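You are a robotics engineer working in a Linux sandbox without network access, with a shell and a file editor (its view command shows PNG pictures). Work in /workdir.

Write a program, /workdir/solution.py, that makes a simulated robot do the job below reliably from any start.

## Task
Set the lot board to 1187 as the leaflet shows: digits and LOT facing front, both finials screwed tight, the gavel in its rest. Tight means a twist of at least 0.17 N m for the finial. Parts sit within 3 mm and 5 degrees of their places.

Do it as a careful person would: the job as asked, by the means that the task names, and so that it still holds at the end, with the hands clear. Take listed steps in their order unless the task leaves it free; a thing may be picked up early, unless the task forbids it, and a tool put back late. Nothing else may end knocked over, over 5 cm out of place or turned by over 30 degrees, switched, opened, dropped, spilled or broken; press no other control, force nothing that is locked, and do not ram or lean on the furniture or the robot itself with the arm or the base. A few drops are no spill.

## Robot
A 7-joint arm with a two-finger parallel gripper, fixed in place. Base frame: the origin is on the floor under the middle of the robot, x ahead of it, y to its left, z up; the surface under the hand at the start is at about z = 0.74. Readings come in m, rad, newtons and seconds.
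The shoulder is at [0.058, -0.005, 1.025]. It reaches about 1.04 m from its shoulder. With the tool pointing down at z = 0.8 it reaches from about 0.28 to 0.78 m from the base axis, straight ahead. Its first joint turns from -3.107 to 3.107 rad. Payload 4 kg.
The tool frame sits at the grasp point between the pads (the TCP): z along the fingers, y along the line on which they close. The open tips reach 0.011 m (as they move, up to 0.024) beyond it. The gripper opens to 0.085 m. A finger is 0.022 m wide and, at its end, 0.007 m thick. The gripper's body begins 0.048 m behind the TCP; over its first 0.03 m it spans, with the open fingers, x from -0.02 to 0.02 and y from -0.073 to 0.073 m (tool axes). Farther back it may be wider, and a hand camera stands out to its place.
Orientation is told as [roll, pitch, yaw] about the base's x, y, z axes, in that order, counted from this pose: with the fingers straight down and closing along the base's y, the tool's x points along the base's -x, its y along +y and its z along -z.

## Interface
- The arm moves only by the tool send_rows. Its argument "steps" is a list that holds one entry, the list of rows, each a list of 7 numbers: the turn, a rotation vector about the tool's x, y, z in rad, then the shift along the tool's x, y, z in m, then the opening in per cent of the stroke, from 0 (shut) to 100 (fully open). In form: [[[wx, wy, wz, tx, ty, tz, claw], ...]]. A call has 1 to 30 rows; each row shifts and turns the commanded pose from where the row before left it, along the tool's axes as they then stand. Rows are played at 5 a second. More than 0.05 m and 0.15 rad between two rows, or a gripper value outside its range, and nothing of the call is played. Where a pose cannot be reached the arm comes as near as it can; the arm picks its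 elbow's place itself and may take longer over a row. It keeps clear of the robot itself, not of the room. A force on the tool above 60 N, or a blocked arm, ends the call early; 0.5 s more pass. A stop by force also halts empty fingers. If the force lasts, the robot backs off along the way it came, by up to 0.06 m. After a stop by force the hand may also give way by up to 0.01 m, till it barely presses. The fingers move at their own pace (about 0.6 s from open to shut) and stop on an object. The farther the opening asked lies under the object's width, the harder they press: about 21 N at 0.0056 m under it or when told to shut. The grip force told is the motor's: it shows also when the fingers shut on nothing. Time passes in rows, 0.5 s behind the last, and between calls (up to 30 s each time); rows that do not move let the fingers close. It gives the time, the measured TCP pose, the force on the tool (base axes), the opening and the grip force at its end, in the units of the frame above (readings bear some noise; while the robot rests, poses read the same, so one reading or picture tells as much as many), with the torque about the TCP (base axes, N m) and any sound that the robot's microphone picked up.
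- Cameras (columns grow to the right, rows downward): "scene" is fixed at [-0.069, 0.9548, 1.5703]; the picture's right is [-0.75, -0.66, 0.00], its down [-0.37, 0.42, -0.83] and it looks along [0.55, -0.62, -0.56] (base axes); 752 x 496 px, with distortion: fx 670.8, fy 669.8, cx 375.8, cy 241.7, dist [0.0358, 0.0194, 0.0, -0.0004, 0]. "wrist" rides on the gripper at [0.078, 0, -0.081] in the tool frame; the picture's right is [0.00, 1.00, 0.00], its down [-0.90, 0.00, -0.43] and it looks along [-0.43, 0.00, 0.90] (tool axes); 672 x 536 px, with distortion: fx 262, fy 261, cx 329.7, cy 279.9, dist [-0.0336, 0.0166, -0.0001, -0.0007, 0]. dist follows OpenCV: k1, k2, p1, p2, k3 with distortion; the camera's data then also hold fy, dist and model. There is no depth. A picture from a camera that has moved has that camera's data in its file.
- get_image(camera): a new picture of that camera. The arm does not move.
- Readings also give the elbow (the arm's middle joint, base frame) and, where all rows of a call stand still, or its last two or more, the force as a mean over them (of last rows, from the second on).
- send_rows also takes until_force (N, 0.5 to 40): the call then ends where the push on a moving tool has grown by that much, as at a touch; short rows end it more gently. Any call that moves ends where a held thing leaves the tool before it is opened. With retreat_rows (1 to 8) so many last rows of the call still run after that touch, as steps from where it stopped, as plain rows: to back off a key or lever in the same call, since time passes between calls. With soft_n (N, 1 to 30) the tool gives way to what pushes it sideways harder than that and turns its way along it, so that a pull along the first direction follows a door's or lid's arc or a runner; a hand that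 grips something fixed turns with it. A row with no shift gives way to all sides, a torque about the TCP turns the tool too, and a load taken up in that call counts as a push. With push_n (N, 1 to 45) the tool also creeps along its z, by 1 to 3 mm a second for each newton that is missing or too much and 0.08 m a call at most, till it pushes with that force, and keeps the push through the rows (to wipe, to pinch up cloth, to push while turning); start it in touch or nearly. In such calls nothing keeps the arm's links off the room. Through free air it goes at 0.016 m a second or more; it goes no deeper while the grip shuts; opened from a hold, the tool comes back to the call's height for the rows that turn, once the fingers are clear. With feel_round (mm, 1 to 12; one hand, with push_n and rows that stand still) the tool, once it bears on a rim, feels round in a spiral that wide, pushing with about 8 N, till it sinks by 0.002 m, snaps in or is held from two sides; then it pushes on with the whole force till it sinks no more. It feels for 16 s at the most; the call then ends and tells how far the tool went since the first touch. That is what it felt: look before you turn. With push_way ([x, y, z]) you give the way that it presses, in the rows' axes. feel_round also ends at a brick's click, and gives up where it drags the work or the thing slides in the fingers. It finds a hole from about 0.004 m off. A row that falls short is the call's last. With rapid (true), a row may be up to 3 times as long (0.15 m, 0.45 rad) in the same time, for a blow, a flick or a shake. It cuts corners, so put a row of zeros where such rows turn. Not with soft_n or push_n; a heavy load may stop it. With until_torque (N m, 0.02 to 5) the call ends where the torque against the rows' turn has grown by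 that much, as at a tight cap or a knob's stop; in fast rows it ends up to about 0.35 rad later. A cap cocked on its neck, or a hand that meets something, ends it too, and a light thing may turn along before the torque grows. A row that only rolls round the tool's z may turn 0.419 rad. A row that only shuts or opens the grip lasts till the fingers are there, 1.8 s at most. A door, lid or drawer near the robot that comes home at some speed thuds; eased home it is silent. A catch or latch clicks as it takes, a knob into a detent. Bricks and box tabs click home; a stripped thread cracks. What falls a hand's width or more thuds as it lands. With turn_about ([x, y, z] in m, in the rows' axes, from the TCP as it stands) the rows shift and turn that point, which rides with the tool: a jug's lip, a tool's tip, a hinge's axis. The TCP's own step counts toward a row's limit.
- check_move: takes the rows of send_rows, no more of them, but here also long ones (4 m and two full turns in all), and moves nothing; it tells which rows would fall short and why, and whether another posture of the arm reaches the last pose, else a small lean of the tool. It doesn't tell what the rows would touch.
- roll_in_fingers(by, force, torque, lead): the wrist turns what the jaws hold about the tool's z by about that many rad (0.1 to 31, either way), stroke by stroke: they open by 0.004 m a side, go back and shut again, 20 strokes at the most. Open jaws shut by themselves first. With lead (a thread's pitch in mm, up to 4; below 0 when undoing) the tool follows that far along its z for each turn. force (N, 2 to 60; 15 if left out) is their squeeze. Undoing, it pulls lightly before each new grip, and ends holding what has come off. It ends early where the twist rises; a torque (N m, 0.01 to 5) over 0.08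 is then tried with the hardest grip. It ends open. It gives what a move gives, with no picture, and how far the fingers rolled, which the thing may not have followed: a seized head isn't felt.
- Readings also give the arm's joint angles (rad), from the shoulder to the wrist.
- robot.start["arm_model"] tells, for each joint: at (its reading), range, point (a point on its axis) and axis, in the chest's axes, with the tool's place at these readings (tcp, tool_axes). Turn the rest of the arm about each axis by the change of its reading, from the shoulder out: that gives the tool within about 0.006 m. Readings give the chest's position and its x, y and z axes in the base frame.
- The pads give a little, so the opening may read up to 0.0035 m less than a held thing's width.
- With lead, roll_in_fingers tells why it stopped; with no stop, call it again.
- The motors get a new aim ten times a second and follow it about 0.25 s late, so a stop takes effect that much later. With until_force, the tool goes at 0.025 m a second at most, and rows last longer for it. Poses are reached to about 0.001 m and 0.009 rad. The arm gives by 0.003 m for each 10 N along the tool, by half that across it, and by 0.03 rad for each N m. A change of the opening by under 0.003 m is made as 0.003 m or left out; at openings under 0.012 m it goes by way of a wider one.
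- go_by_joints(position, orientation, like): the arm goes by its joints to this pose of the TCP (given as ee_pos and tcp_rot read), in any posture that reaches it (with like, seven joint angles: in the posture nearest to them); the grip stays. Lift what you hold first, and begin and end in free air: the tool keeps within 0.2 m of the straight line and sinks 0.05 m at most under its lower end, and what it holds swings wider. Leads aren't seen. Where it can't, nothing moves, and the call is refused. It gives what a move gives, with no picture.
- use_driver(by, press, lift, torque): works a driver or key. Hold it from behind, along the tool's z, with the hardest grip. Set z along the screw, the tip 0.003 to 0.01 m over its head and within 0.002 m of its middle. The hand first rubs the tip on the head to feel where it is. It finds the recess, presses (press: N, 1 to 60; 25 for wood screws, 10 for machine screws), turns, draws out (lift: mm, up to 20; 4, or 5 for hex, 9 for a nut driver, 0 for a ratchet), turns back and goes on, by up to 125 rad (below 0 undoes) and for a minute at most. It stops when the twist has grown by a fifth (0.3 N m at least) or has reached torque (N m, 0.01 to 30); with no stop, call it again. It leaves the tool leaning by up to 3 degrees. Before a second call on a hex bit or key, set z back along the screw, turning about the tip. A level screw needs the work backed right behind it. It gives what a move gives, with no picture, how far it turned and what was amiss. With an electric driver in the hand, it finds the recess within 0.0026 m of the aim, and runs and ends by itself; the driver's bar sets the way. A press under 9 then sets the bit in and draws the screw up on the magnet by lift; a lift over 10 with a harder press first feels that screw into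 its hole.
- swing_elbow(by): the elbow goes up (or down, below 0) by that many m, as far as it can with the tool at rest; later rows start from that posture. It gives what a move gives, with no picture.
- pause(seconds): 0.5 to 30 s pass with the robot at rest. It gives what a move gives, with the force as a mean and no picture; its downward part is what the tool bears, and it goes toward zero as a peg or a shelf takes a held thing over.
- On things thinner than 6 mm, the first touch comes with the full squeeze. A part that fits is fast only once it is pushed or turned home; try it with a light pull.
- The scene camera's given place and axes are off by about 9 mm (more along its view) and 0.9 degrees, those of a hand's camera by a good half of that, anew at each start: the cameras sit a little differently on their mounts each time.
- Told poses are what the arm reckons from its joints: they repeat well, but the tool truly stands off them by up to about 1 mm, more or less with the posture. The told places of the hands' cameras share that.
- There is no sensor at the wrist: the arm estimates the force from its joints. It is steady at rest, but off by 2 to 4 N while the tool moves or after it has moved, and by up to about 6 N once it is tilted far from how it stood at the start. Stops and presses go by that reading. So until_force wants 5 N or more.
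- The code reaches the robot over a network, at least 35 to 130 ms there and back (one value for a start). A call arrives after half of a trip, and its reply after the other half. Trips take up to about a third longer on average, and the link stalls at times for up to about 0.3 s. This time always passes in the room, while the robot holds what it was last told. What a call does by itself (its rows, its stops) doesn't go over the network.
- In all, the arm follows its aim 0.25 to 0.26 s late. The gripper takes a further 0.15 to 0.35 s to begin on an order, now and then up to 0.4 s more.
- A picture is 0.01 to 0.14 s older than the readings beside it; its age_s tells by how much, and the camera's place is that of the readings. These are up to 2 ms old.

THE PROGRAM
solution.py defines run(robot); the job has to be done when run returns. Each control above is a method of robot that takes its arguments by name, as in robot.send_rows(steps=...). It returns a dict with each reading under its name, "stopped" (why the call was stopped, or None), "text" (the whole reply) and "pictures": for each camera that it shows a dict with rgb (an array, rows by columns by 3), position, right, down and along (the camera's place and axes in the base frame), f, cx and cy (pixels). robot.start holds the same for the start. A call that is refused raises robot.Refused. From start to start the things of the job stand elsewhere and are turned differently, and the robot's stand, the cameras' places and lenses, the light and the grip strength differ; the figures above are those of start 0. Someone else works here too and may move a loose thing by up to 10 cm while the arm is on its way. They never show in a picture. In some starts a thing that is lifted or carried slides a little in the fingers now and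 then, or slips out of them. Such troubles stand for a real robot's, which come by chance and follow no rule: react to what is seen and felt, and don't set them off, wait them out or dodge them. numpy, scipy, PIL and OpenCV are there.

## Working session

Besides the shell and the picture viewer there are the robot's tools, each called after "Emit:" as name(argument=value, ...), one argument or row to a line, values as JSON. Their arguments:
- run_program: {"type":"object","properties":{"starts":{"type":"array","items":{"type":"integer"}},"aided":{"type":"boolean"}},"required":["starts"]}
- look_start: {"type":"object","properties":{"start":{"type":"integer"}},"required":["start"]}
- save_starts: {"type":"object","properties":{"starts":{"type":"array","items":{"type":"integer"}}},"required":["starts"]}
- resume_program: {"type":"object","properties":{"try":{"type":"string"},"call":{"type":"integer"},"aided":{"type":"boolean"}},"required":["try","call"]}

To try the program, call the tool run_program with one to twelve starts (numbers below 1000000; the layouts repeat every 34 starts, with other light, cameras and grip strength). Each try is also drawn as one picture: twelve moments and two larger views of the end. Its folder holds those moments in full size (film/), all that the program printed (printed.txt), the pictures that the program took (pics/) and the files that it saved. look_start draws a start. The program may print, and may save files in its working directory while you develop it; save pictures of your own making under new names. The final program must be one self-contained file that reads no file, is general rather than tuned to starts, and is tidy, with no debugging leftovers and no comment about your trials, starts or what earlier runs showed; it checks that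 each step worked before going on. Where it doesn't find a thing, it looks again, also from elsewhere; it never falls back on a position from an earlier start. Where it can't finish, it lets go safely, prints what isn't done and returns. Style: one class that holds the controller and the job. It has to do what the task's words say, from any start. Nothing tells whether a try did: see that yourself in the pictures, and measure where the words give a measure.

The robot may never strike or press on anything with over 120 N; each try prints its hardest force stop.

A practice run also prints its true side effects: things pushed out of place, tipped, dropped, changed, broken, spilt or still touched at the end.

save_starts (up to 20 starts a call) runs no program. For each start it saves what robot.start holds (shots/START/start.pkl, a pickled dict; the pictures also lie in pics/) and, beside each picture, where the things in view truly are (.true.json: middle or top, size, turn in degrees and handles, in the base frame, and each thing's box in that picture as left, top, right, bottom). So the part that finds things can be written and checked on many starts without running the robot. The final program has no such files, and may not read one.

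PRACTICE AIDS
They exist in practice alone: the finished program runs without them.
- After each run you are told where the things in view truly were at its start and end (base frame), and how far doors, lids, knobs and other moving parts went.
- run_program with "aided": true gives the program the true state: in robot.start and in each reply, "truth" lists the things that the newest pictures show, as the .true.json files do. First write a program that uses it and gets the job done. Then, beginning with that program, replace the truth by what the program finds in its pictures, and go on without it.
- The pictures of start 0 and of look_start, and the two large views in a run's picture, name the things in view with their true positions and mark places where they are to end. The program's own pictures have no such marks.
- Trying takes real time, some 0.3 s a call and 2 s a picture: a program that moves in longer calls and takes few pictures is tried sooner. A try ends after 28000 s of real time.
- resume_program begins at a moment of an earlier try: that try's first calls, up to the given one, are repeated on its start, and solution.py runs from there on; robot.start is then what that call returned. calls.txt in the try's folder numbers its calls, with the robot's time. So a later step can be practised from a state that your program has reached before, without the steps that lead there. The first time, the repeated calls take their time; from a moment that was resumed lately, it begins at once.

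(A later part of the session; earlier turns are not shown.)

```bash
cd /workdir; ls; ls dev src; wc -l src/*.py; cat dev/mk.sh; cat dev/tail.py
```

```text
__pycache__
dev
pics
runs
shots
solution.py
src
start0
dev:
base.py
cal.pkl
cal8.pkl
cal8b.pkl
d8.npy
digits.pkl
ed.py
fake.py
lab.py
layouts.pkl
mk.sh
rect.py
sfm.py
t_plan.py
t_search.py
t_tumble.py
tail.py

src:
a_models.py
b_vision.py
c_search.py
d_planning.py
e_job.py
  194 src/a_models.py
  207 src/b_vision.py
  217 src/c_search.py
  163 src/d_planning.py
  575 src/e_job.py
 1356 total
#!/bin/sh
cd /workdir; cat src/*.py > solution.py; [ "$1" = final ] || cat dev/tail.py >> solution.py
[ "$1" = fast ] && printf 'LotBoardJob.tighten = lambda s, st: None\nROUNDS = 4\n' >> solution.py
python3 -m py_compile solution.py && wc -l solution.py


import pickle as _pk, time as _tm, traceback as _tb, sys as _sys
np.set_printoptions(precision=2, suppress=True, linewidth=200)
_LOG = open("log.txt", "w", buffering=1)
def _log(*a): print(*a, file=_LOG)
def _six(T): return np.r_[T[:3, 3] * 1000, np.degrees(turn_of(T))].round(1)
class _Rec:
    def __init__(s, robot):
        s.r = robot; s.start = robot.start; s.Refused = robot.Refused; s.n = 0; s.truth = None
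        s.f = open("replies.pkl", "wb"); _pk.dump({k: v for k, v in robot.start.items() if k != "truth"}, s.f)
    def __getattr__(s, name):
        def call(**k):
            try: r = getattr(s.r, name)(**k)
            except s.Refused as e:
                _log("REFUSED", name, e); _pk.dump((name, str(e)), s.f); raise
            s.n += 1
            d = dict(r)
            if name == "get_image":
                d["pictures"] = {c: dict(p, rgb=cv2.imencode(".png", p["rgb"])[1]) for c, p in r["pictures"].items()}
                s.truth = r.get("truth")
            _pk.dump((name, d), s.f); s.f.flush()
            known = ('time', 'ee_pos', 'tcp_rot', 'ft_force', 'moment', 'gripper_width', 'finger_force', 'joint', 'elbow', 'chest', 'truth', 'mean f', 'taken', 'pictures')
            x = ' | '.join(l for l in r['text'].split('\n') if not l.startswith(known))
            if name != "get_image" and (x or name != "send_rows"): _log("   #%d" % s.n, name, x[:260], r.get("ft_force"), r.get("moment"), r.get("gripper_width"))
            r = dict(r); r.pop("truth", None)
            return r
        return call
_best_fit = best_fit
_ROBOT = None
def best_fit(kind, poses, views, others, slack, reach, axes=np.eye(3)):
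    t, p = _best_fit(kind, poses, views, others, slack, reach, axes)
    who = _sys._getframe(1).f_code.co_name
    if who not in ("search", "take_stock") and (who != "measure_grip" or t > 0.4):
        tr = ""
        T = [u for u in (_ROBOT.truth or []) if kind in u["name"] and "holder" not in u["name"]]
        if T and kind != "leaflet":
            c = carry(p, {"finial": (0, 0, .009), "gavel": (0, -.0905, 0), "board": (0, 0, .068)}.get(kind, (0, 0, 0)))
            u = min(T, key=lambda u: length(c - u["centre"])); tr = "ERR %s yaw %s tilt %s" % (((c - u["centre"]) * 1000).round(1), u["yaw"], u["tilt"])
        _log("      fit #%d %s %s %.2f" % (_ROBOT.n, who, kind, t), _six(p), "d", _six(inverse(poses[0]) @ p), tr)
    return t, p
def _wrap(name, show):
    f = getattr(LotBoardJob, name)
    def g(self, *a, **k):
        try: r = f(self, *a, **k)
        except Setback as e:
            if not getattr(e, "seen", 0): _log("SETBACK #%d in" % _ROBOT.n, name, e); e.seen = 1
            raise
        show(self, r, *a, **k); return r
    setattr(LotBoardJob, name, g)
def _move(s, r, goal, **k):
    if "until_force" in k or not r: _log("      move #%d" % _ROBOT.n, r, (goal[:3] * 1000).round(1), "err", ((stance_of(s.tool(), goal[3]) - goal) * 1000).round(1), s.reading["ft_force"], s.reading["gripper_width"])
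_wrap("move", _move)
_wrap("take_stock", lambda s, r, *a: [_log("  stock #%d" % _ROBOT.n, t.kind, t.digit, round(t.clarity, 2), _six(t.pose)) for t in s.things if t.kind != "holder" and t.seat is None])
_wrap("calibrate", lambda s, r, v: _log("calibrated", len(v), _six(s.fault), _six(s.board.pose)))
_wrap("study", lambda s, r, p: _log("  studied #%d" % _ROBOT.n, p.kind, p.digit, round(p.clarity, 2), _six(p.pose)))
_wrap("plan", lambda s, r, p, st: _log("  plan", st.name, "grasp", (r.way.tool[:3, 3] * 1000).round(0), r.way.tool[:3, 2], "gap", r.gap, "at", stance_of(r.pose @ r.way.tool), "to", "seat" if r.rest is None else "rest", stance_of((s.board.pose @ r.seat if r.rest is None else r.rest) @ r.way.tool)))
_wrap("pick", lambda s, r, *a: _log("  picked #%d" % _ROBOT.n, s.reading["gripper_width"], s.reading["finger_force"]))
_wrap("carry_out", lambda s, r, st: _log("DONE #%d" % _ROBOT.n, st.name, "t", s.reading["time"], "real", round(_tm.time() - _T0)))
for _n in ("travel", "choose", "insert", "inspect", "tighten", "put_down", "measure_grip", "refit_board", "free_hand", "bring", "work"): _wrap(_n, lambda *a, **k: None)
_T0 = _tm.time()
def run(robot):
    global _ROBOT
    _ROBOT = _Rec(robot)
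    try: LotBoardJob(_ROBOT).run()
    except Exception:
        _log(_tb.format_exc()); print(_tb.format_exc()[-300:])
```

```bash
cd /workdir; sed -n 1,420p src/e_job.py
```

```text
# The job.

TWIST = 0.25
THREAD = 0.006
ROUNDS = 10
HOME = np.array([0.48, 0.1, 1.09, -np.pi / 2, 0, 0])
HOME_JOINTS = [0.25, 0.3, 0, 1.4, 0, 1.45, 1.35]
SURVEYS = [
    [(0.43, 0.35), (0.43, 0.8), (0.6, 0.85), (0.6, 0.55), (0.6, 0.2), (0.6, -0.15), (0.6, -0.5), (0.43, -0.55), (0.43, -0.1)],
    [(0.43, 0.15), (0.43, 0.6), (0.55, 0.95), (0.61, 0.7), (0.61, 0.38), (0.61, 0.03), (0.61, -0.3), (0.55, -0.7), (0.43, -0.3)],
]
BOARD_SLACK = np.array([0.003, 0.003, 0.0007, 1e-5, 1e-5, 0.01])
SEAT_SLACK = np.array([0.0004, 0.0004, 0.006, 0.01, 0.01, 0.01])
HAND_SLACK = np.array([0.0012, 0.0003, 0.004, 0.005, 0.03, 0.005])
CAMERA_SLACK = np.array([0.004, 0.004, 0.007, 0.008, 0.008, 0.008])
LAST_LOOK = 0.055


class Setback(Exception):
    """Something went otherwise than planned, so the job takes stock before it goes on."""


def task(name, kind, seat, entry, engaged, play=4, digit=None):
    """One part's step: its seat on the board, the height over the seat at which it meets its
    guides, the height under which it may be let go, and how far off it may seem at the end (mm)."""
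    return Record(name=name, kind=kind, digit=digit, seat=frame(np.array(seat) * MM), entry=entry * MM,
                  engaged=engaged * MM, play=play * MM, part=None, done=False, tried=[])


class LotBoardJob:
    """Moves the arm, keeps track of the things on the table and works through the leaflet."""

    def __init__(self, robot):
        self.robot = robot
        self.reading = robot.start
        self.stance = stance_of(self.tool())
        self.opening = 0.085
        self.mounts = []
        self.fault = np.eye(4)
        self.things = []
        self.board = None
        self.held = None
        self.caution = 1.0
        self.steps = [task(f"tile {k + 1} of {NUMBER}", "tile", (ROW, y, 59), 40, 30, digit=digit)
                      for k, (y, digit) in enumerate(zip(SLOTS, NUMBER))]
        self.steps.append(task("header rail", "rail", (ROW, 0, 110), 41, 30))
        self.steps += [task(f"{side} finial", "finial", (ROW, y, 138), 5, 2.2)
                       for side, y in zip(("left", "right"), STUDS)]
        self.steps.append(task("gavel", "gavel", (-28, 85, 41.4), 13, 6, play=2.5))

    # Moving.

    def tool(self):
        turn = Rotation.from_euler("xyz", self.reading["tcp_rot"]).as_rotvec()
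        return frame(self.reading["ee_pos"], turn) @ DOWN

    def move(self, goal, step=0.04, turn=0.12, **stops):
        """Goes straight to a stance and tells whether it got there."""
        way = between(self.stance, goal, step, turn)
        poses = [pose_of(stance) for stance in way]
        rows = [[*map(float, turn_of(change)), *map(float, change[:3, 3]), self.opening / 0.085 * 100]
                for change in (inverse(a) @ b for a, b in zip(poses, poses[1:]))]
        for first in range(0, len(rows), 30):
            self.reading = self.robot.send_rows(steps=[rows[first:first + 30]], **stops)
            self.stance = way[min(first + 30, len(rows))]
            reached = stance_of(self.tool(), self.stance[3])
            off, twisted = length((reached - self.stance).reshape(2, 3))
            if self.reading["stopped"] or off > 0.002 or twisted > 0.015:
                self.stance = reached
            self.check_grip()
            if self.reading["stopped"] or off > 0.008 or twisted > 0.06:
                return False
        return True

    def go(self, pose, **how):
        return self.move(stance_of(pose, self.stance[3]), **how)

    def set_fingers(self, opening):
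        if opening != self.opening:
            self.opening = opening
            self.reading = self.robot.send_rows(steps=[[[0, 0, 0, 0, 0, 0, opening / 0.085 * 100]]])

    def check_grip(self):
        if self.held and self.reading["gripper_width"] < self.held.width - 0.004:
            self.held = None
            raise Setback("the part slipped out of the fingers")

    def go_home(self):
        """Brings the arm over the table in its usual posture, elbow up."""
        if self.stance[2] < 1.0:
            self.move(self.raised(self.stance, 0.24))
        self.reading = self.robot.go_by_joints(position=HOME[:3].tolist(), orientation=[0, 0, HOME[3]], like=HOME_JOINTS)
        self.stance = stance_of(self.tool())

    def mind_elbow(self):
        """The elbow wanders sideways as the arm works; this brings it up again."""
        tool = self.tool()
        sideways = np.cross(Z, tool[:3, 3] - WRIST * tool[:3, 2] - SHOULDER)
        if abs((self.reading["elbow"] - SHOULDER) @ sideways) > 0.07 * length(sideways):
            self.reading = self.robot.swing_elbow(by=0.2)

    # Planning moves.

    def others(self, item=None):
        return [other for other in self.things if other is not item]

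    def body(self, tool, opening=None):
        """Points on the hand and on what it holds, with the distance that each should keep."""
        points, margin = hand_skin(round(opening or self.reading["gripper_width"], 3))
        if self.held and opening is None:
            extra = carry(self.held.grip, part_skin(self.held.part.kind))
            points, margin = np.vstack([points, extra]), np.append(margin, np.full(len(extra), 0.004))
        return carry(tool, points), margin * self.caution

    def room(self, tool, opening=None, apart_from=None):
        """What the hand has to spare at a pose, beyond its margins."""
        points, margin = self.body(tool, opening)
        return (clearance(points, self.others(apart_from)) - margin).min()

    def raised(self, stance, height):
        """The stance lifted till all is this high over the table, and drawn in or out to stay in reach."""
        stance = stance.copy()
        stance[2] += max(0, TABLE + height - self.body(pose_of(stance))[0][:, 2].min())
        for _ in range(30):
            arm = posture(pose_of(stance))
            stance[:2] *= 0.985 if arm.stretch > 0.722 else 1.02 if arm.lean < 0.18 else 1
        return stance

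    def routes(self, goal):
        start = self.stance
        if length(goal[:2] - start[:2]) < 0.05 and length(goal[3:] - start[3:]) < 0.3:
            yield [goal]
        for height in (0.06, 0.09, 0.12, 0.15, 0.19, 0.24, 0.3):
            yield [self.raised(start, height), self.raised(goal, height), goal]
        for height in (0.19, 0.3):
            first, last = self.raised(start, height), self.raised(goal, height)
            front = [np.r_[0.47, stance[1] * 0.6, stance[2], stance[3], 0, 0] for stance in (first, last)]
            yield [first, *(self.raised(stance, height) for stance in front), last, goal]

    def travel(self, pose):
        """Takes the hand to a pose by a way that is in reach and clear of all known things."""
        self.mind_elbow()
        goal = stance_of(pose)
        ends = [(end[:2, 3], min(self.room(end), 0.004) - 0.002) for end in (pose_of(self.stance), pose)]

        def is_clear(stance):
            tool = pose_of(stance)
            needed = min(0.012, *(spare + 0.12 * length(place - stance[:2]) for place, spare in ends))
            return in_reach(tool, -0.005) and self.room(tool) >= needed

        for route in self.routes(goal):
            legs = [leg for leg in zip([self.stance, *route], route) if abs(leg[0] - leg[1]).max() > 1e-4]
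            if all(is_clear(stance) for leg in legs for stance in between(*leg, 0.015, 0.08)[1:]):
                if not all(self.move(end, step=0.03 if self.held else 0.04) for _, end in legs):
                    raise Setback("the arm was stopped on its way")
                return
        raise Setback("there is no clear way for the hand")

    # Looking.

    def look(self):
        picture = self.robot.get_image(camera="wrist")["pictures"]["wrist"]
        mount = inverse(self.tool()) @ camera_pose(picture)
        self.mounts.append([*mount[:3, 3], *turn_of(mount)])
        mount = frame(*np.median(self.mounts, 0).reshape(2, 3))
        return make_view(picture, mount, self.fault, self.reading["gripper_width"])

    def viewpoint(self, target, way, yaws, distances):
        """A pose from which the camera, lying that way from the target, has it in plain view."""
        mount = frame(*np.median(self.mounts, 0).reshape(2, 3))
        outward = np.cross(target * (1, 1, 0), Z)[:2] / length(target[:2])
        for distance, lean, yaw in itertools.product(distances, (0, 0.3, 0.55), yaws):
            tool = pose_of(np.r_[0, 0, 0, yaw, lean * outward])
            tool[:3, 3] = target + distance * way - carry(tool, mount[:3, 3])
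            across, down, _ = (seen := carry(inverse(tool @ mount), target)) / seen[2]
            if abs(across) < 0.75 and -0.75 < down < 0.02 and in_reach(tool, 0.004) and self.room(tool) > 0.012:
                return tool
        return None

    def look_around(self, part, count):
        """Pictures of a part from close by and from different sides, its front first."""
        target, views, used = part.pose[:3, 3], [], []
        front = np.arctan2(-part.pose[1, 0], -part.pose[0, 0]) if part.kind in ("tile", "rail") else np.pi
        for slope, bearing in itertools.product((0.55, 0.3, 0.1), front + np.array([0, 3.1, 1, -1, 2, -2])):
            way = direction(slope, bearing)
            line = target + np.outer(np.arange(0.03, 0.2, 0.004), way)
            if len(views) < count and all(way @ other < 0.94 for other in used) \
                    and clearance(line, self.others(part)).min() > 0.008:
                tool = self.viewpoint(target, way, (-1.57, -0.9, -2.3), (0.2, 0.25, 0.31))
                if tool is not None:
                    self.travel(tool)
                    views.append(self.look())
                    used.append(way)
        return views

    def survey(self, round_):
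        views = []
        for radius, bearing in SURVEYS[round_ % 2]:
            place = SHOULDER + radius * direction(QUARTER, bearing) + Z * 0.06
            self.travel(pose_of(np.r_[place, bearing - QUARTER * (1 + round_ % 3 / 2), 0, 0]))
            views.append(self.look())
        return views

    def calibrate(self, views):
        """Finds the camera's true place on the hand from pictures of the board."""
        middle = carry(self.board.pose, (0.01, 0, 0.04))
        self.fault = self.fault @ fit(self.board, views, [], ON_TABLE, 12, camera_slack=CAMERA_SLACK)
        self.things += search("leaflet", views, self.things)
        for yaw in (-0.45, -1.57, -2.6, -3.7, -4.7):
            way = np.array([-0.2 * np.cos(yaw) - 0.1, -0.2 * np.sin(yaw), 1])
            tool = self.viewpoint(middle, way / length(way), (yaw,), (0.27, 0.32))
            if tool is not None:
                self.travel(tool)
                views.append(self.look())
        self.fault = self.fault @ fit(self.board, views, self.others(self.board), ON_TABLE, 5, camera_slack=CAMERA_SLACK)

    def refit_board(self, views, others):
        trust, pose = best_fit("board", [self.board.pose], views, others, BOARD_SLACK, 5)
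        if trust < 0.3:
            raise Setback("the board is not where it was")
        self.place_board(pose)

    def place_board(self, pose):
        self.board.pose = pose
        for item in self.things:
            if item.seat is not None:
                item.pose = pose @ item.seat

    def forget(self, item):
        """Strikes a thing from the known ones, with the piece of holder that it stood in."""
        self.things = [other for other in self.things if length(other.pose[:3, 3] - item.pose[:3, 3]) > 0.005]

    def take_stock(self, round_):
        """Surveys the table, forgets what is no longer there and searches for what is missing."""
        self.set_fingers(0.085)
        views = self.survey(round_)
        for item in [item for item in self.things if item.kind in STOCK and item.seat is None]:
            trust, pose = best_fit(item.kind, [item.pose], views, self.others(item), ON_TABLE, 4)
            if trust < 0.35:
                self.forget(item)
            elif item is self.board:
                self.place_board(pose)
        if not any(item is self.board for item in self.things):
            found = search("board", views, [item for item in self.things if item.kind == "leaflet"])
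            if not found:
                raise Setback("the board is not to be seen")
            first_time, self.board = self.board is None, found[0]
            self.things.append(self.board)
            self.place_board(self.board.pose)
            if first_time:
                self.calibrate(views)
        step = next(step for step in self.steps if not step.done)
        for kind in STOCK:
            found = search(kind, views, self.things, [self.board.pose @ step.seat] * (kind == step.kind))
            self.things += found
            for item in found:
                self.read(item, views)

    def read(self, part, views):
        if part.kind == "tile":
            read_tile(part, views, self.others(part))
        elif part.kind == "rail":
            read_rail(part, views, self.others(part))

    def study(self, part):
        """Makes sure from close by how a part lies and which way it faces."""
        views, others, poses = self.look_around(part, 2), self.others(part), [part.pose]
        if part.kind == "finial" and part.pose[2, 3] < TABLE + 0.04:
            floor = 0.024 * (part.pose[2, 3] > TABLE + 0.025)
            centre = carry(part.pose, Z * 0.005) * (1, 1, 0)
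            poses += [frame(centre) @ resting("finial", 0 * X, floor)]
            poses += [frame(centre, Z * k * np.pi / 4) @ resting("finial", QUARTER * X, floor) @ frame(-Z * 0.005)
                      for k in range(8)]
        trust, pose = best_fit(part.kind, poses, views, others, ON_TABLE, 8)
        free_trust, free_pose = best_fit(part.kind, [pose, shifted(pose, -Z * 0.008)], views, others, ANY_WAY, 8)
        if free_trust > trust + 0.06:
            trust, pose = free_trust, free_pose
        if trust < 0.35:
            self.forget(part)
            raise Setback(f"the {part.kind} is not where it was")
        part.pose = pose
        self.read(part, views)

    def fits(self, part, step):
        """Whether a part is known to be right for a step, and which way it faces."""
        return part.digit == step.digit and (part.kind != "rail" or part.clarity > 0.2)

    def choose(self, step):
        """The part for a step, seen afresh. That may be one that has fallen on its face."""
        seat = (self.board.pose @ step.seat)[:3, 3]
        loose = [item for item in self.things if item.kind == step.kind and item.seat is None]
        loose.sort(key=lambda item: (item.digit != step.digit, item.clarity * (item.digit != step.digit),
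                                     length(item.pose[:3, 3] - seat) > 0.02, length(item.pose[:2, 3])))
        for part in loose:
            self.study(part)
            if self.fits(part, step) or part.digit is None and not holder_under(part.kind, part.pose):
                return part
        raise Setback(f"the {step.name} is not to be seen")

    def is_home(self, part, step):
        """Whether a part sits in a step's seat; a finial need only be on its stud."""
        for pose in likenesses(part.kind, part.pose):
            off = inverse(self.board.pose @ step.seat) @ pose
            if part.kind == "finial":
                return length(off[:2, 3]) < 0.005 and off[2, 3] < 0.005
            if length(off[:3, 3]) < step.play and length(turn_of(off)) < 0.06:
                return True
        return False

    # Planning grasps.

    def can_work(self, tool, width, gap, part):
        """Whether the hand can come to a pose, close there, and leave again."""
        return all(in_reach(pose, 0.003) for pose in (tool, backed(tool, LAST_LOOK), shifted(tool, Z * 0.04))) \
            and all(self.room(pose, opening, part) >= 0 for pose, opening in (
                (tool, width), (tool, width + gap), (backed(tool, 0.025), width + gap),
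                (backed(tool, LAST_LOOK), width + gap), (shifted(tool, Z * 0.03), width)))

    def free_spots(self, part):
        """Places on the table in front of the robot, the roomiest first."""
        spots = np.array(list(itertools.product(np.arange(0.38, 0.56, 0.03), np.arange(-0.3, 0.36, 0.04))))
        taken = np.vstack([carry(item.pose, part_skin(item.kind)[::7])[:, :2] for item in self.others(part)])
        space = np.array([length(taken - spot).min() for spot in spots])
        return spots[np.argsort(0.15 * length(spots - (0.46, 0)) - space.clip(None, 0.13))]

    def find_rest(self, part, turn, grip, width):
        """A pose at which the part, turned like this and held by this grip, can be put down."""
        rest = resting(part.kind, turn)
        if (rest @ grip)[2, 2] > -0.5:
            return None
        options = [(0.3 * rank, frame((*spot, 0), Z * k * np.pi / 6) @ rest)
                   for rank, spot in enumerate(self.free_spots(part)[:12:2]) for k in range(12)]
        for _, pose in sorted(options, key=lambda option: option[0] + awkwardness(option[1] @ grip)):
            shadow = carry(pose, part_skin(part.kind)) * (1, 1, 0) + Z * (TABLE + 0.022)
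            if self.can_work(pose @ grip, width, 0.01, part) and clearance(shadow, self.others(part)).min() > 0.02:
                return pose
        return None

    def holds(self, part, pose, gap, tried=()):
        """The ways to take the part at this pose, the easiest and least tried first."""
        options = [(way, like) for way in GRASPS[part.kind] for like in likenesses(part.kind, pose)
                   if (like @ way.tool)[2, 2] < -0.45]
        options.sort(key=lambda option: option[0].cost + awkwardness(option[1] @ option[0].tool)
                     + 0.4 * sum(way is option[0] for way in tried))
        return ((way, like) for way, like in options if self.can_work(like @ way.tool, way.width, gap, part))

    def plan(self, part, step):
        """A plan with wide margins round the hand, or else with narrow ones."""
        for self.caution, gaps in ((1.0, (0.018, 0.01)), (0.5, (0.01, 0.007))):
            plan = self.find_plan(part, step, gaps)
            if plan:
                return plan
        raise Setback(f"there is no way to take the {step.name}")

    def find_plan(self, part, step, gaps):
        """How to take the part and where to bring it: to its seat, or else to a place on the
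        table where it can be taken better."""
        seats = [(way, like) for way, like in self.holds(part, self.board.pose @ step.seat, 0.01)
                 if (like @ way.tool)[2, 2] < -0.82 and in_reach(shifted(like @ way.tool, Z * (step.entry + 0.025)))]
        choices = []
        for gap in gaps:
            for way, like in self.holds(part, part.pose, gap, step.tried):
                choices.append(Record(way=way, pose=like, gap=gap, seat=None, rest=None))
                for other, seat in seats * self.fits(part, step):
                    if other is way:
                        choices[-1].seat = inverse(self.board.pose) @ seat
                        return choices[-1]
        upright, halfway = STAGES[part.kind]
        for turns in (*zip(upright), halfway, [None]):
            for plan, turn in itertools.product(choices, turns):
                plan.rest = self.find_rest(part, attitude(plan.pose) if turn is None else turn, plan.way.tool, plan.way.width)
                if plan.rest is not None:
                    return plan
        return None

    # Handling parts.

    def pick(self, part, plan):
        way, part.pose = plan.way, plan.pose
        self.set_fingers(way.width + plan.gap)
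        self.travel(backed(part.pose @ way.tool, LAST_LOOK))
        trust, pose = best_fit(part.kind, [part.pose], [self.look()], self.others(part), ON_TABLE * 0.3, 10)
        if trust < 0.35 or length(pose[:3, 3] - part.pose[:3, 3]) > 0.006:
            self.forget(part)
            raise Setback(f"the {part.kind} has moved")
        part.pose = pose
        tool = pose @ way.tool
        self.go(backed(tool, 0.035))
        if not self.go(tool, step=0.004, until_force=9):
            self.go(backed(tool, LAST_LOOK), step=0.01)
            raise Setback(f"the fingers met something beside the {part.kind}")
        self.set_fingers(0)
        self.things = self.others(part)
        if abs(self.reading["gripper_width"] - way.width) > 0.004:
            self.let_go(way.width + plan.gap)
            raise Setback(f"the fingers missed the {part.kind}")
        self.held = Record(part=part, width=way.width, grip=inverse(way.tool))
        if not self.go(shifted(tool, Z * 0.04), step=0.005, until_force=20):
            self.go(tool, step=0.005, until_force=30)
            self.let_go(way.width + plan.gap)
            raise Setback(f"the {part.kind} is stuck")

    def measure_grip(self, view):
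        """Finds how the part sits in the fingers; it may have slid."""
        tool, part = view.hand.pose, self.held.part
        best = (0, None)
        for aside, down in itertools.product((0, 0.012, -0.012, 0.026, -0.026), (0, 0.005, 0.011)):
            start = shifted(tool @ frame(X * aside) @ self.held.grip, -Z * down)
            trust, pose = best_fit(part.kind, [start], [view], self.things, HAND_SLACK, 8, tool[:3, :3])
            if trust > best[0] + 0.05:
                best = trust, pose
            if best[0] > 0.5 and down > 0.01:
                break
        if best[0] < 0.25:
            raise Setback(f"the {part.kind} can't be made out in the fingers")
        part.pose = best[1]
        self.held.grip = inverse(tool) @ part.pose
```

```bash
cd /workdir; sed -n 420,580p src/e_job.py; cat src/d_planning.py
```

```text
    def let_go(self, opening):
        """Opens the fingers and draws them back along their length."""
        self.held = None
        self.set_fingers(opening)
        self.go(backed(pose_of(self.stance), LAST_LOOK), step=0.01)

    def put_down(self, rest):
        part, width = self.held.part, self.held.width
        self.travel(shifted(rest, Z * 0.035) @ inverse(self.held.grip))
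        try:
            self.measure_grip(self.look())
        except Setback as setback:
            print(f"Putting it down by touch: {setback}.")
        tool = rest @ inverse(self.held.grip)
        self.go(shifted(tool, Z * 0.012), step=0.01, until_force=9)
        self.go(shifted(tool, -Z * 0.0005), step=0.0015, until_force=6)
        self.let_go(width + 0.012)
        part.pose = rest
        self.things.append(part)

    def insert(self, step, seat):
        """Lowers the held part into its seat and lets it go."""
        part, width = self.held.part, self.held.width
        self.travel(shifted(self.board.pose @ seat, Z * (step.entry + 0.025)) @ inverse(self.held.grip))
        for attempt in range(5):
            for look in range(4):
                view = self.look()
                self.measure_grip(view)
                if look == 0:
                    self.refit_board([view], [part, *self.others(self.board)])
                aim = shifted(self.board.pose @ seat, Z * (step.entry + 0.004)) @ inverse(self.held.grip)
                error = stance_of(aim, self.stance[3]) - stance_of(view.hand.pose, self.stance[3])
                if length(error[:2]) < 0.0006 and abs(error[2]) < 0.002 and length(error[3:]) < 0.012:
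                    break
                if self.room(aim, width) < -0.004:
                    raise Setback(f"the {step.name} sits askew in the fingers")
                self.move(self.stance + error, step=0.008, turn=0.05, until_force=9)
            self.move(self.stance - np.r_[Z * (step.entry + 0.004), 0, 0, 0],
                      step=0.001 if step.entry < 0.02 else 0.002, until_force=8)
            if (self.tool() @ self.held.grip)[2, 3] - (self.board.pose @ seat)[2, 3] < step.engaged:
                self.let_go(width + 0.012)
                return
            self.move(self.stance + np.r_[Z * 0.028, 0, 0, 0], step=0.005)
        raise Setback(f"the {step.name} won't go in")

    def inspect(self, step, part, seat):
        """Looks at a part that should be in its seat, and from more sides if it seems not to be."""
        views = [self.look()]
        self.things.append(part)
        part.pose = self.board.pose @ seat
        self.refit_board(views, self.others(self.board))
        slack = ANY_WAY / 2 if part.kind == "gavel" else SEAT_SLACK
        for more in (0, 2) if part.kind != "gavel" else (2,):
            views += self.look_around(part, more)
            starts = [shifted(self.board.pose @ seat, Z * step.entry * share) for share in (0, 0.25, 0.5)]
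            trust, part.pose = best_fit(part.kind, starts, views, self.others(part), slack, 6)
            if trust > 0.3 and self.is_home(part, step):
                return
        if trust < 0.3:
            self.forget(part)
        raise Setback(f"the {step.name} is not in its seat")

    def tighten(self, step):
        """Screws a finial down from where it rests on its stud."""
        part, way = step.part, GRASPS["finial"][0]
        self.set_fingers(way.width + 0.012)
        tool = self.board.pose @ step.seat @ way.tool
        self.travel(backed(tool, 0.035))
        if not self.go(tool, step=0.004, until_force=9):
            self.go(backed(tool, LAST_LOOK), step=0.01)
            raise Setback(f"the fingers met something beside the {step.name}")
        tight = self.screw()
        self.let_go(way.width + 0.016)
        self.travel(backed(tool, LAST_LOOK))
        self.things, step.part, part.seat = self.others(part), None, None
        self.inspect(step, part, shifted(step.seat, -Z * THREAD))
        if not tight or part.pose[2, 3] > (self.board.pose @ step.seat)[2, 3] - THREAD / 2:
            raise Setback(f"the {step.name} is not tight")
        step.part, part.seat = part, shifted(step.seat, -Z * THREAD)

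    def screw(self):
        """Turns what is between the fingers till it takes the full twist; tells whether it did."""
        for _ in range(5):
            self.reading = self.robot.roll_in_fingers(by=20, lead=1.0, torque=TWIST)
            self.stance, self.opening = stance_of(self.tool()), self.reading["gripper_width"]
            if "torque asked for" in self.reading["text"]:
                return True
        return False

    def bring(self, step):
        """Gets a step's part into its seat, by way of the table if it must be taken anew."""
        for _ in range(5):
            part = self.choose(step)
            if self.fits(part, step) and self.is_home(part, step):
                return part
            plan = self.plan(part, step)
            step.tried.append(plan.way)
            self.pick(part, plan)
            if plan.seat is not None:
                self.insert(step, plan.seat)
                self.inspect(step, part, plan.seat)
                return part
            self.put_down(plan.rest)
        raise Setback(f"the {step.name} can't be taken the right way")

    def carry_out(self, step):
        if step.part is None:
            step.part = self.bring(step)
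            step.part.seat = step.seat
        if step.kind == "finial":
            self.tighten(step)
        self.place_board(self.board.pose)
        step.done = True

    def free_hand(self):
        """Puts down what the hand still holds: upright if it can, else as it hangs."""
        if self.held:
            part, grip = self.held.part, inverse(self.held.grip)
            for turn in (*STAGES[part.kind][0], attitude(self.tool() @ self.held.grip)):
                rest = self.find_rest(part, turn, grip, self.held.width)
                if rest is not None:
                    return self.put_down(rest)
            self.move(self.stance - np.r_[Z * 0.3, 0, 0, 0], step=0.005, until_force=6)
            self.let_go(self.held.width + 0.012)

    def attempt(self, action, *arguments):
        """Runs an action and tells whether it went through."""
        try:
            action(*arguments)
        except (Setback, self.robot.Refused) as setback:
            print(f"Setback: {setback}.")
            return False
        return True

    def work(self, round_):
        self.free_hand()
        if round_ % 3 == 0:
            self.go_home()
        self.take_stock(round_)
        for step in self.steps:
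            if not step.done:
                self.carry_out(step)
                print(f"Done: {step.name}.")

    def run(self):
        any(self.attempt(self.work, round_) for round_ in range(ROUNDS))
        self.attempt(self.free_hand)
        self.attempt(self.go_home)
        for step in self.steps:
            if not step.done:
                print(f"Not done: {step.name}.")


def run(robot):
    LotBoardJob(robot).run()


# The arm's reach and the hand's room. A stance is [x, y, z, yaw, lean about x, lean about y].

DOWN = frame(turn=np.pi * Y)
SHOULDER = np.array([0.06, 0, 1.025])
UPPER_ARM, FOREARM, WRIST = 0.42, 0.3145, 0.3095
BACK_WALL, RIGHT_WALL = 0.95, -0.57


def pose_of(stance):
    return frame(stance[:3], (*stance[4:], 0)) @ frame(turn=Z * stance[3]) @ DOWN


def posture(pose):
    """How the arm holds a pose with its elbow up: how far it is stretched, the upper arm's lean,
    the wrist's bend, the downward part of that, and the hand's roll, which the last joint allows
    from -2 pi to 0. Where the wrist is nearly straight the elbow takes a share of the roll."""
    arm = pose[:3, 3] - WRIST * pose[:3, 2] - SHOULDER
    stretch, bearing = length(arm), np.arctan2(arm[1], arm[0])
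    along = (stretch ** 2 + UPPER_ARM ** 2 - FOREARM ** 2) / (2 * stretch)
    lean = np.arccos(arm[2] / stretch) - np.arccos(min(1, along / UPPER_ARM))
    forearm = arm - UPPER_ARM * direction(lean, bearing)
    slope = np.arccos(forearm[2] / length(forearm))
    bend = np.arccos(direction(slope, bearing) @ pose[:3, 2])
    ahead = direction(slope - max(0, 0.7 - bend), bearing) @ pose[:3, :3]
    return Record(stretch=stretch, lean=lean, bend=bend, droop=direction(slope + QUARTER, bearing) @ pose[:3, 2],
                  roll=-(np.arctan2(ahead[1], -ahead[0]) % (2 * np.pi)))


def in_reach(pose, spare=0.0):
    arm = posture(pose)
    return (0.3 < arm.stretch < 0.726 - spare and min(arm.lean, arm.droop) > 0.1 + 10 * spare and arm.bend < 1.97
            and abs(arm.roll + np.pi) < np.pi - 0.3 - 20 * spare)


def stance_of(pose, near=None):
    """Of the yaws that differ by whole turns this takes the one nearest to near, or else the
    one that the last joint allows."""
    axis = np.cross(pose[:3, 2], Z)
    lean = axis / np.sinc(np.arccos(np.clip(-pose[2, 2], -1, 1)) / np.pi)
    upright = frame(turn=-lean) @ pose @ DOWN
    yaw = np.arctan2(upright[1, 0], upright[0, 0])
    if near is None:
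        near = np.arctan2(pose[1, 3], pose[0, 3]) + posture(pose).roll
    return np.array([*pose[:3, 3], near + (yaw - near + np.pi) % (2 * np.pi) - np.pi, *lean[:2]])


def between(start, end, step, turn):
    """Stances on the way from start to end, both included."""
    gap = end - start
    count = max(length(gap[:3]) / step, (abs(gap[3]) + length(gap[4:])) / turn, 1)
    return np.linspace(start, end, int(np.ceil(count)) + 1)


def backed(pose, distance):
    return pose @ frame(-Z * distance)


def skin(solids, spacing):
    """Points that cover the surface of solids."""
    points = [part.points for part in solids]
    for part in solids:
        for corners in part.points[ConvexHull(part.points).simplices]:
            count = int(length(corners - np.roll(corners, 1, 0)).max() / spacing * 1.5) + 2
            a, b = np.tril_indices(count)
            points.append(np.column_stack([count - 1 - a, a - b, b]) / (count - 1) @ corners)
    points = np.vstack(points)
    return points[np.unique(np.round(points / spacing), axis=0, return_index=True)[1]]


@functools.cache
def hand_skin(opening):
    """Points on the hand, and the distance that each should keep from things."""
    parts = hand_model(opening)
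    points = np.vstack([skin(parts[k:k + 2], 0.005) for k in (0, 3)]
                       + [skin([parts[2], parts[5]], 0.009), skin(parts[6:], 0.016)])
    return points, np.interp(-points[:, 2], (0.015, 0.09), (0.003, 0.012))


@functools.cache
def part_skin(kind):
    return skin(MODELS[kind], 0.006)


def clearance(points, things):
    """How far points keep from the table, the walls and things; at most 0.04."""
    gap = np.min([points[:, 2] - TABLE + 0.0015, BACK_WALL - points[:, 0], points[:, 1] - RIGHT_WALL], 0).clip(None, 0.04)
    for item in things:
        local = carry(inverse(item.pose), points)
        low, high = bounds(item.kind)
        near = np.flatnonzero(((local > low - 0.04) & (local < high + 0.04)).all(1))
        if len(near):
            gap[near] = np.minimum(gap[near], depth_in(item.solids, local[near]))
    return gap


@functools.cache
def bounds(kind):
    points = np.vstack([part.points for part in MODELS[kind]])
    return points.min(0), points.max(0)


# Grasps: the tool's pose in the part's frame.

def grasps(across, width, cost, slanted_tips, turns=(0 * X,)):
    """Grasps that close along across, either way round. For each of the slanted tips (slant, x, y,
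    z) the wrist stands over the part's z, turned by slant degrees about the closing line, and
    the fingertips are at x, y, z (mm). All are repeated for each of the turns."""
    ways = []
    for turn, (slant, *tip), side in itertools.product(turns, slanted_tips, (1, -1)):
        pose = frame(np.array(tip) * MM, across * np.radians(slant))
        pose[:3, :3] = pose[:3, :3] @ np.column_stack([np.cross(Z, side * across), side * across, -Z])
        ways.append(Record(tool=frame(turn=turn) @ backed(pose, fingertip(width * MM) * MM), width=width * MM,
                           cost=cost + abs(slant) / 15))
    return ways


def mirrored(slanted_tips):
    """The slanted tips, and those from the opposite side."""
    return sorted({(side * slant, side * x, side * y, z) for slant, x, y, z in slanted_tips for side in (1, -1)})


GRASPS = {
    "tile": grasps(X, 10, 0, mirrored([(slant, 0, slant / 10, 7 + slant / 10) for slant in range(0, 33, 8)]
                                      + [(45, 0, 0, 10), (60, 0, 0, 10), (90, 0, 0, 0)]), (0 * X, np.pi * Y))
    + grasps(Y, 46, 3, mirrored([(0, 0, 0, 14), (45, 4.5, 0, 14), (60, 2.5, 0, 14), (90, -3, 0, 0)]), (0 * X, np.pi * X)),
    "rail": [way for y, z, cost in ((30, -8, 0), (55, -8, 1), (30, 2, 1.2), (55, 2, 2.2), (85, -8, 4), (115, -8, 6))
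             for way in grasps(X, 26, cost, mirrored([(slant, 0, y, z) for slant in range(-24, 25, 12)]))]
    + grasps(X, 26, 2, mirrored([(0, 0, 0, -8), (45, 0, 0, -4)]), (0 * X, np.pi * Y))
    + grasps(X, 30, 2, mirrored([(0, 0, 0, -8), (45, 0, 0, -2)]), (QUARTER * Y, -QUARTER * Y)),
    "gavel": [way for lean, depth, cost in ((-14, 9, 0), (-19, 7.5, 0.3), (-10, 10, 0.6), (-26, 5, 1), (0, 11, 2),
                                            (19, 7.5, 3), (45, 3, 4), (-45, 3, 4))
              for way in grasps(X, 11, cost, [(0, 0, -38, -depth), (0, 0, -48, 1 - depth)], [np.radians(lean) * Y])],
    "finial": grasps(X, 23.5, 0, [(0, 0, 0, -4.5), (12, 0, 4, -2.3), (24, 0, 6, 0), (45, 0, 2, -2), (55, 0, 3.5, 2),
                                  (65, 0, 5, 4), (78, 0, 7.5, 5.5), (90, 0, 9.7, 6), (102, 0, 7.5, 0), (114, 0, 5.3, -2)])
    + grasps(X, 23.5, 3, [(slant, 0, 3.5, 2) for slant in (78, 90, 102)]),
}

# How a part may be put down to be taken anew: first upright, or so that it falls upright; then
# in ways from which it can be stood upright.
STAGES = {
    "tile": ([0 * X], [QUARTER * X, -QUARTER * X, QUARTER * Y, -QUARTER * Y]),
    "rail": ([0 * X], [QUARTER * X, -QUARTER * X]),
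    "gavel": ([0.055 * X], []),
    "finial": ([0 * X, -0.2 * X, -0.4 * X, -0.55 * X], []),
}


def likenesses(kind, pose):
    """The poses that mean the same: a finial is alike all round, the gavel either way up."""
    if kind != "finial":
        return [pose, pose @ FLIPS[3]] if kind == "gavel" else [pose]
    if abs(pose[2, 2]) > 0.8:
        return [pose @ frame(turn=Z * k * np.pi / 6) for k in range(12)]
    level = np.arctan2(pose[2, 0], -pose[2, 1])
    return [pose @ frame(turn=Z * (level + roll)) for roll in (0, 0.15, -0.15, 0.3, -0.3)]


def awkwardness(tool):
    stance, arm = stance_of(tool), posture(tool)
    return (0.3 * abs(stance[3] + np.pi / 2) + length(stance[4:]) + 2 * abs(tool[2, 1])
            + 20 * max(0, arm.stretch - 0.7) + 5 * max(0, 0.4 - arm.bend))
```

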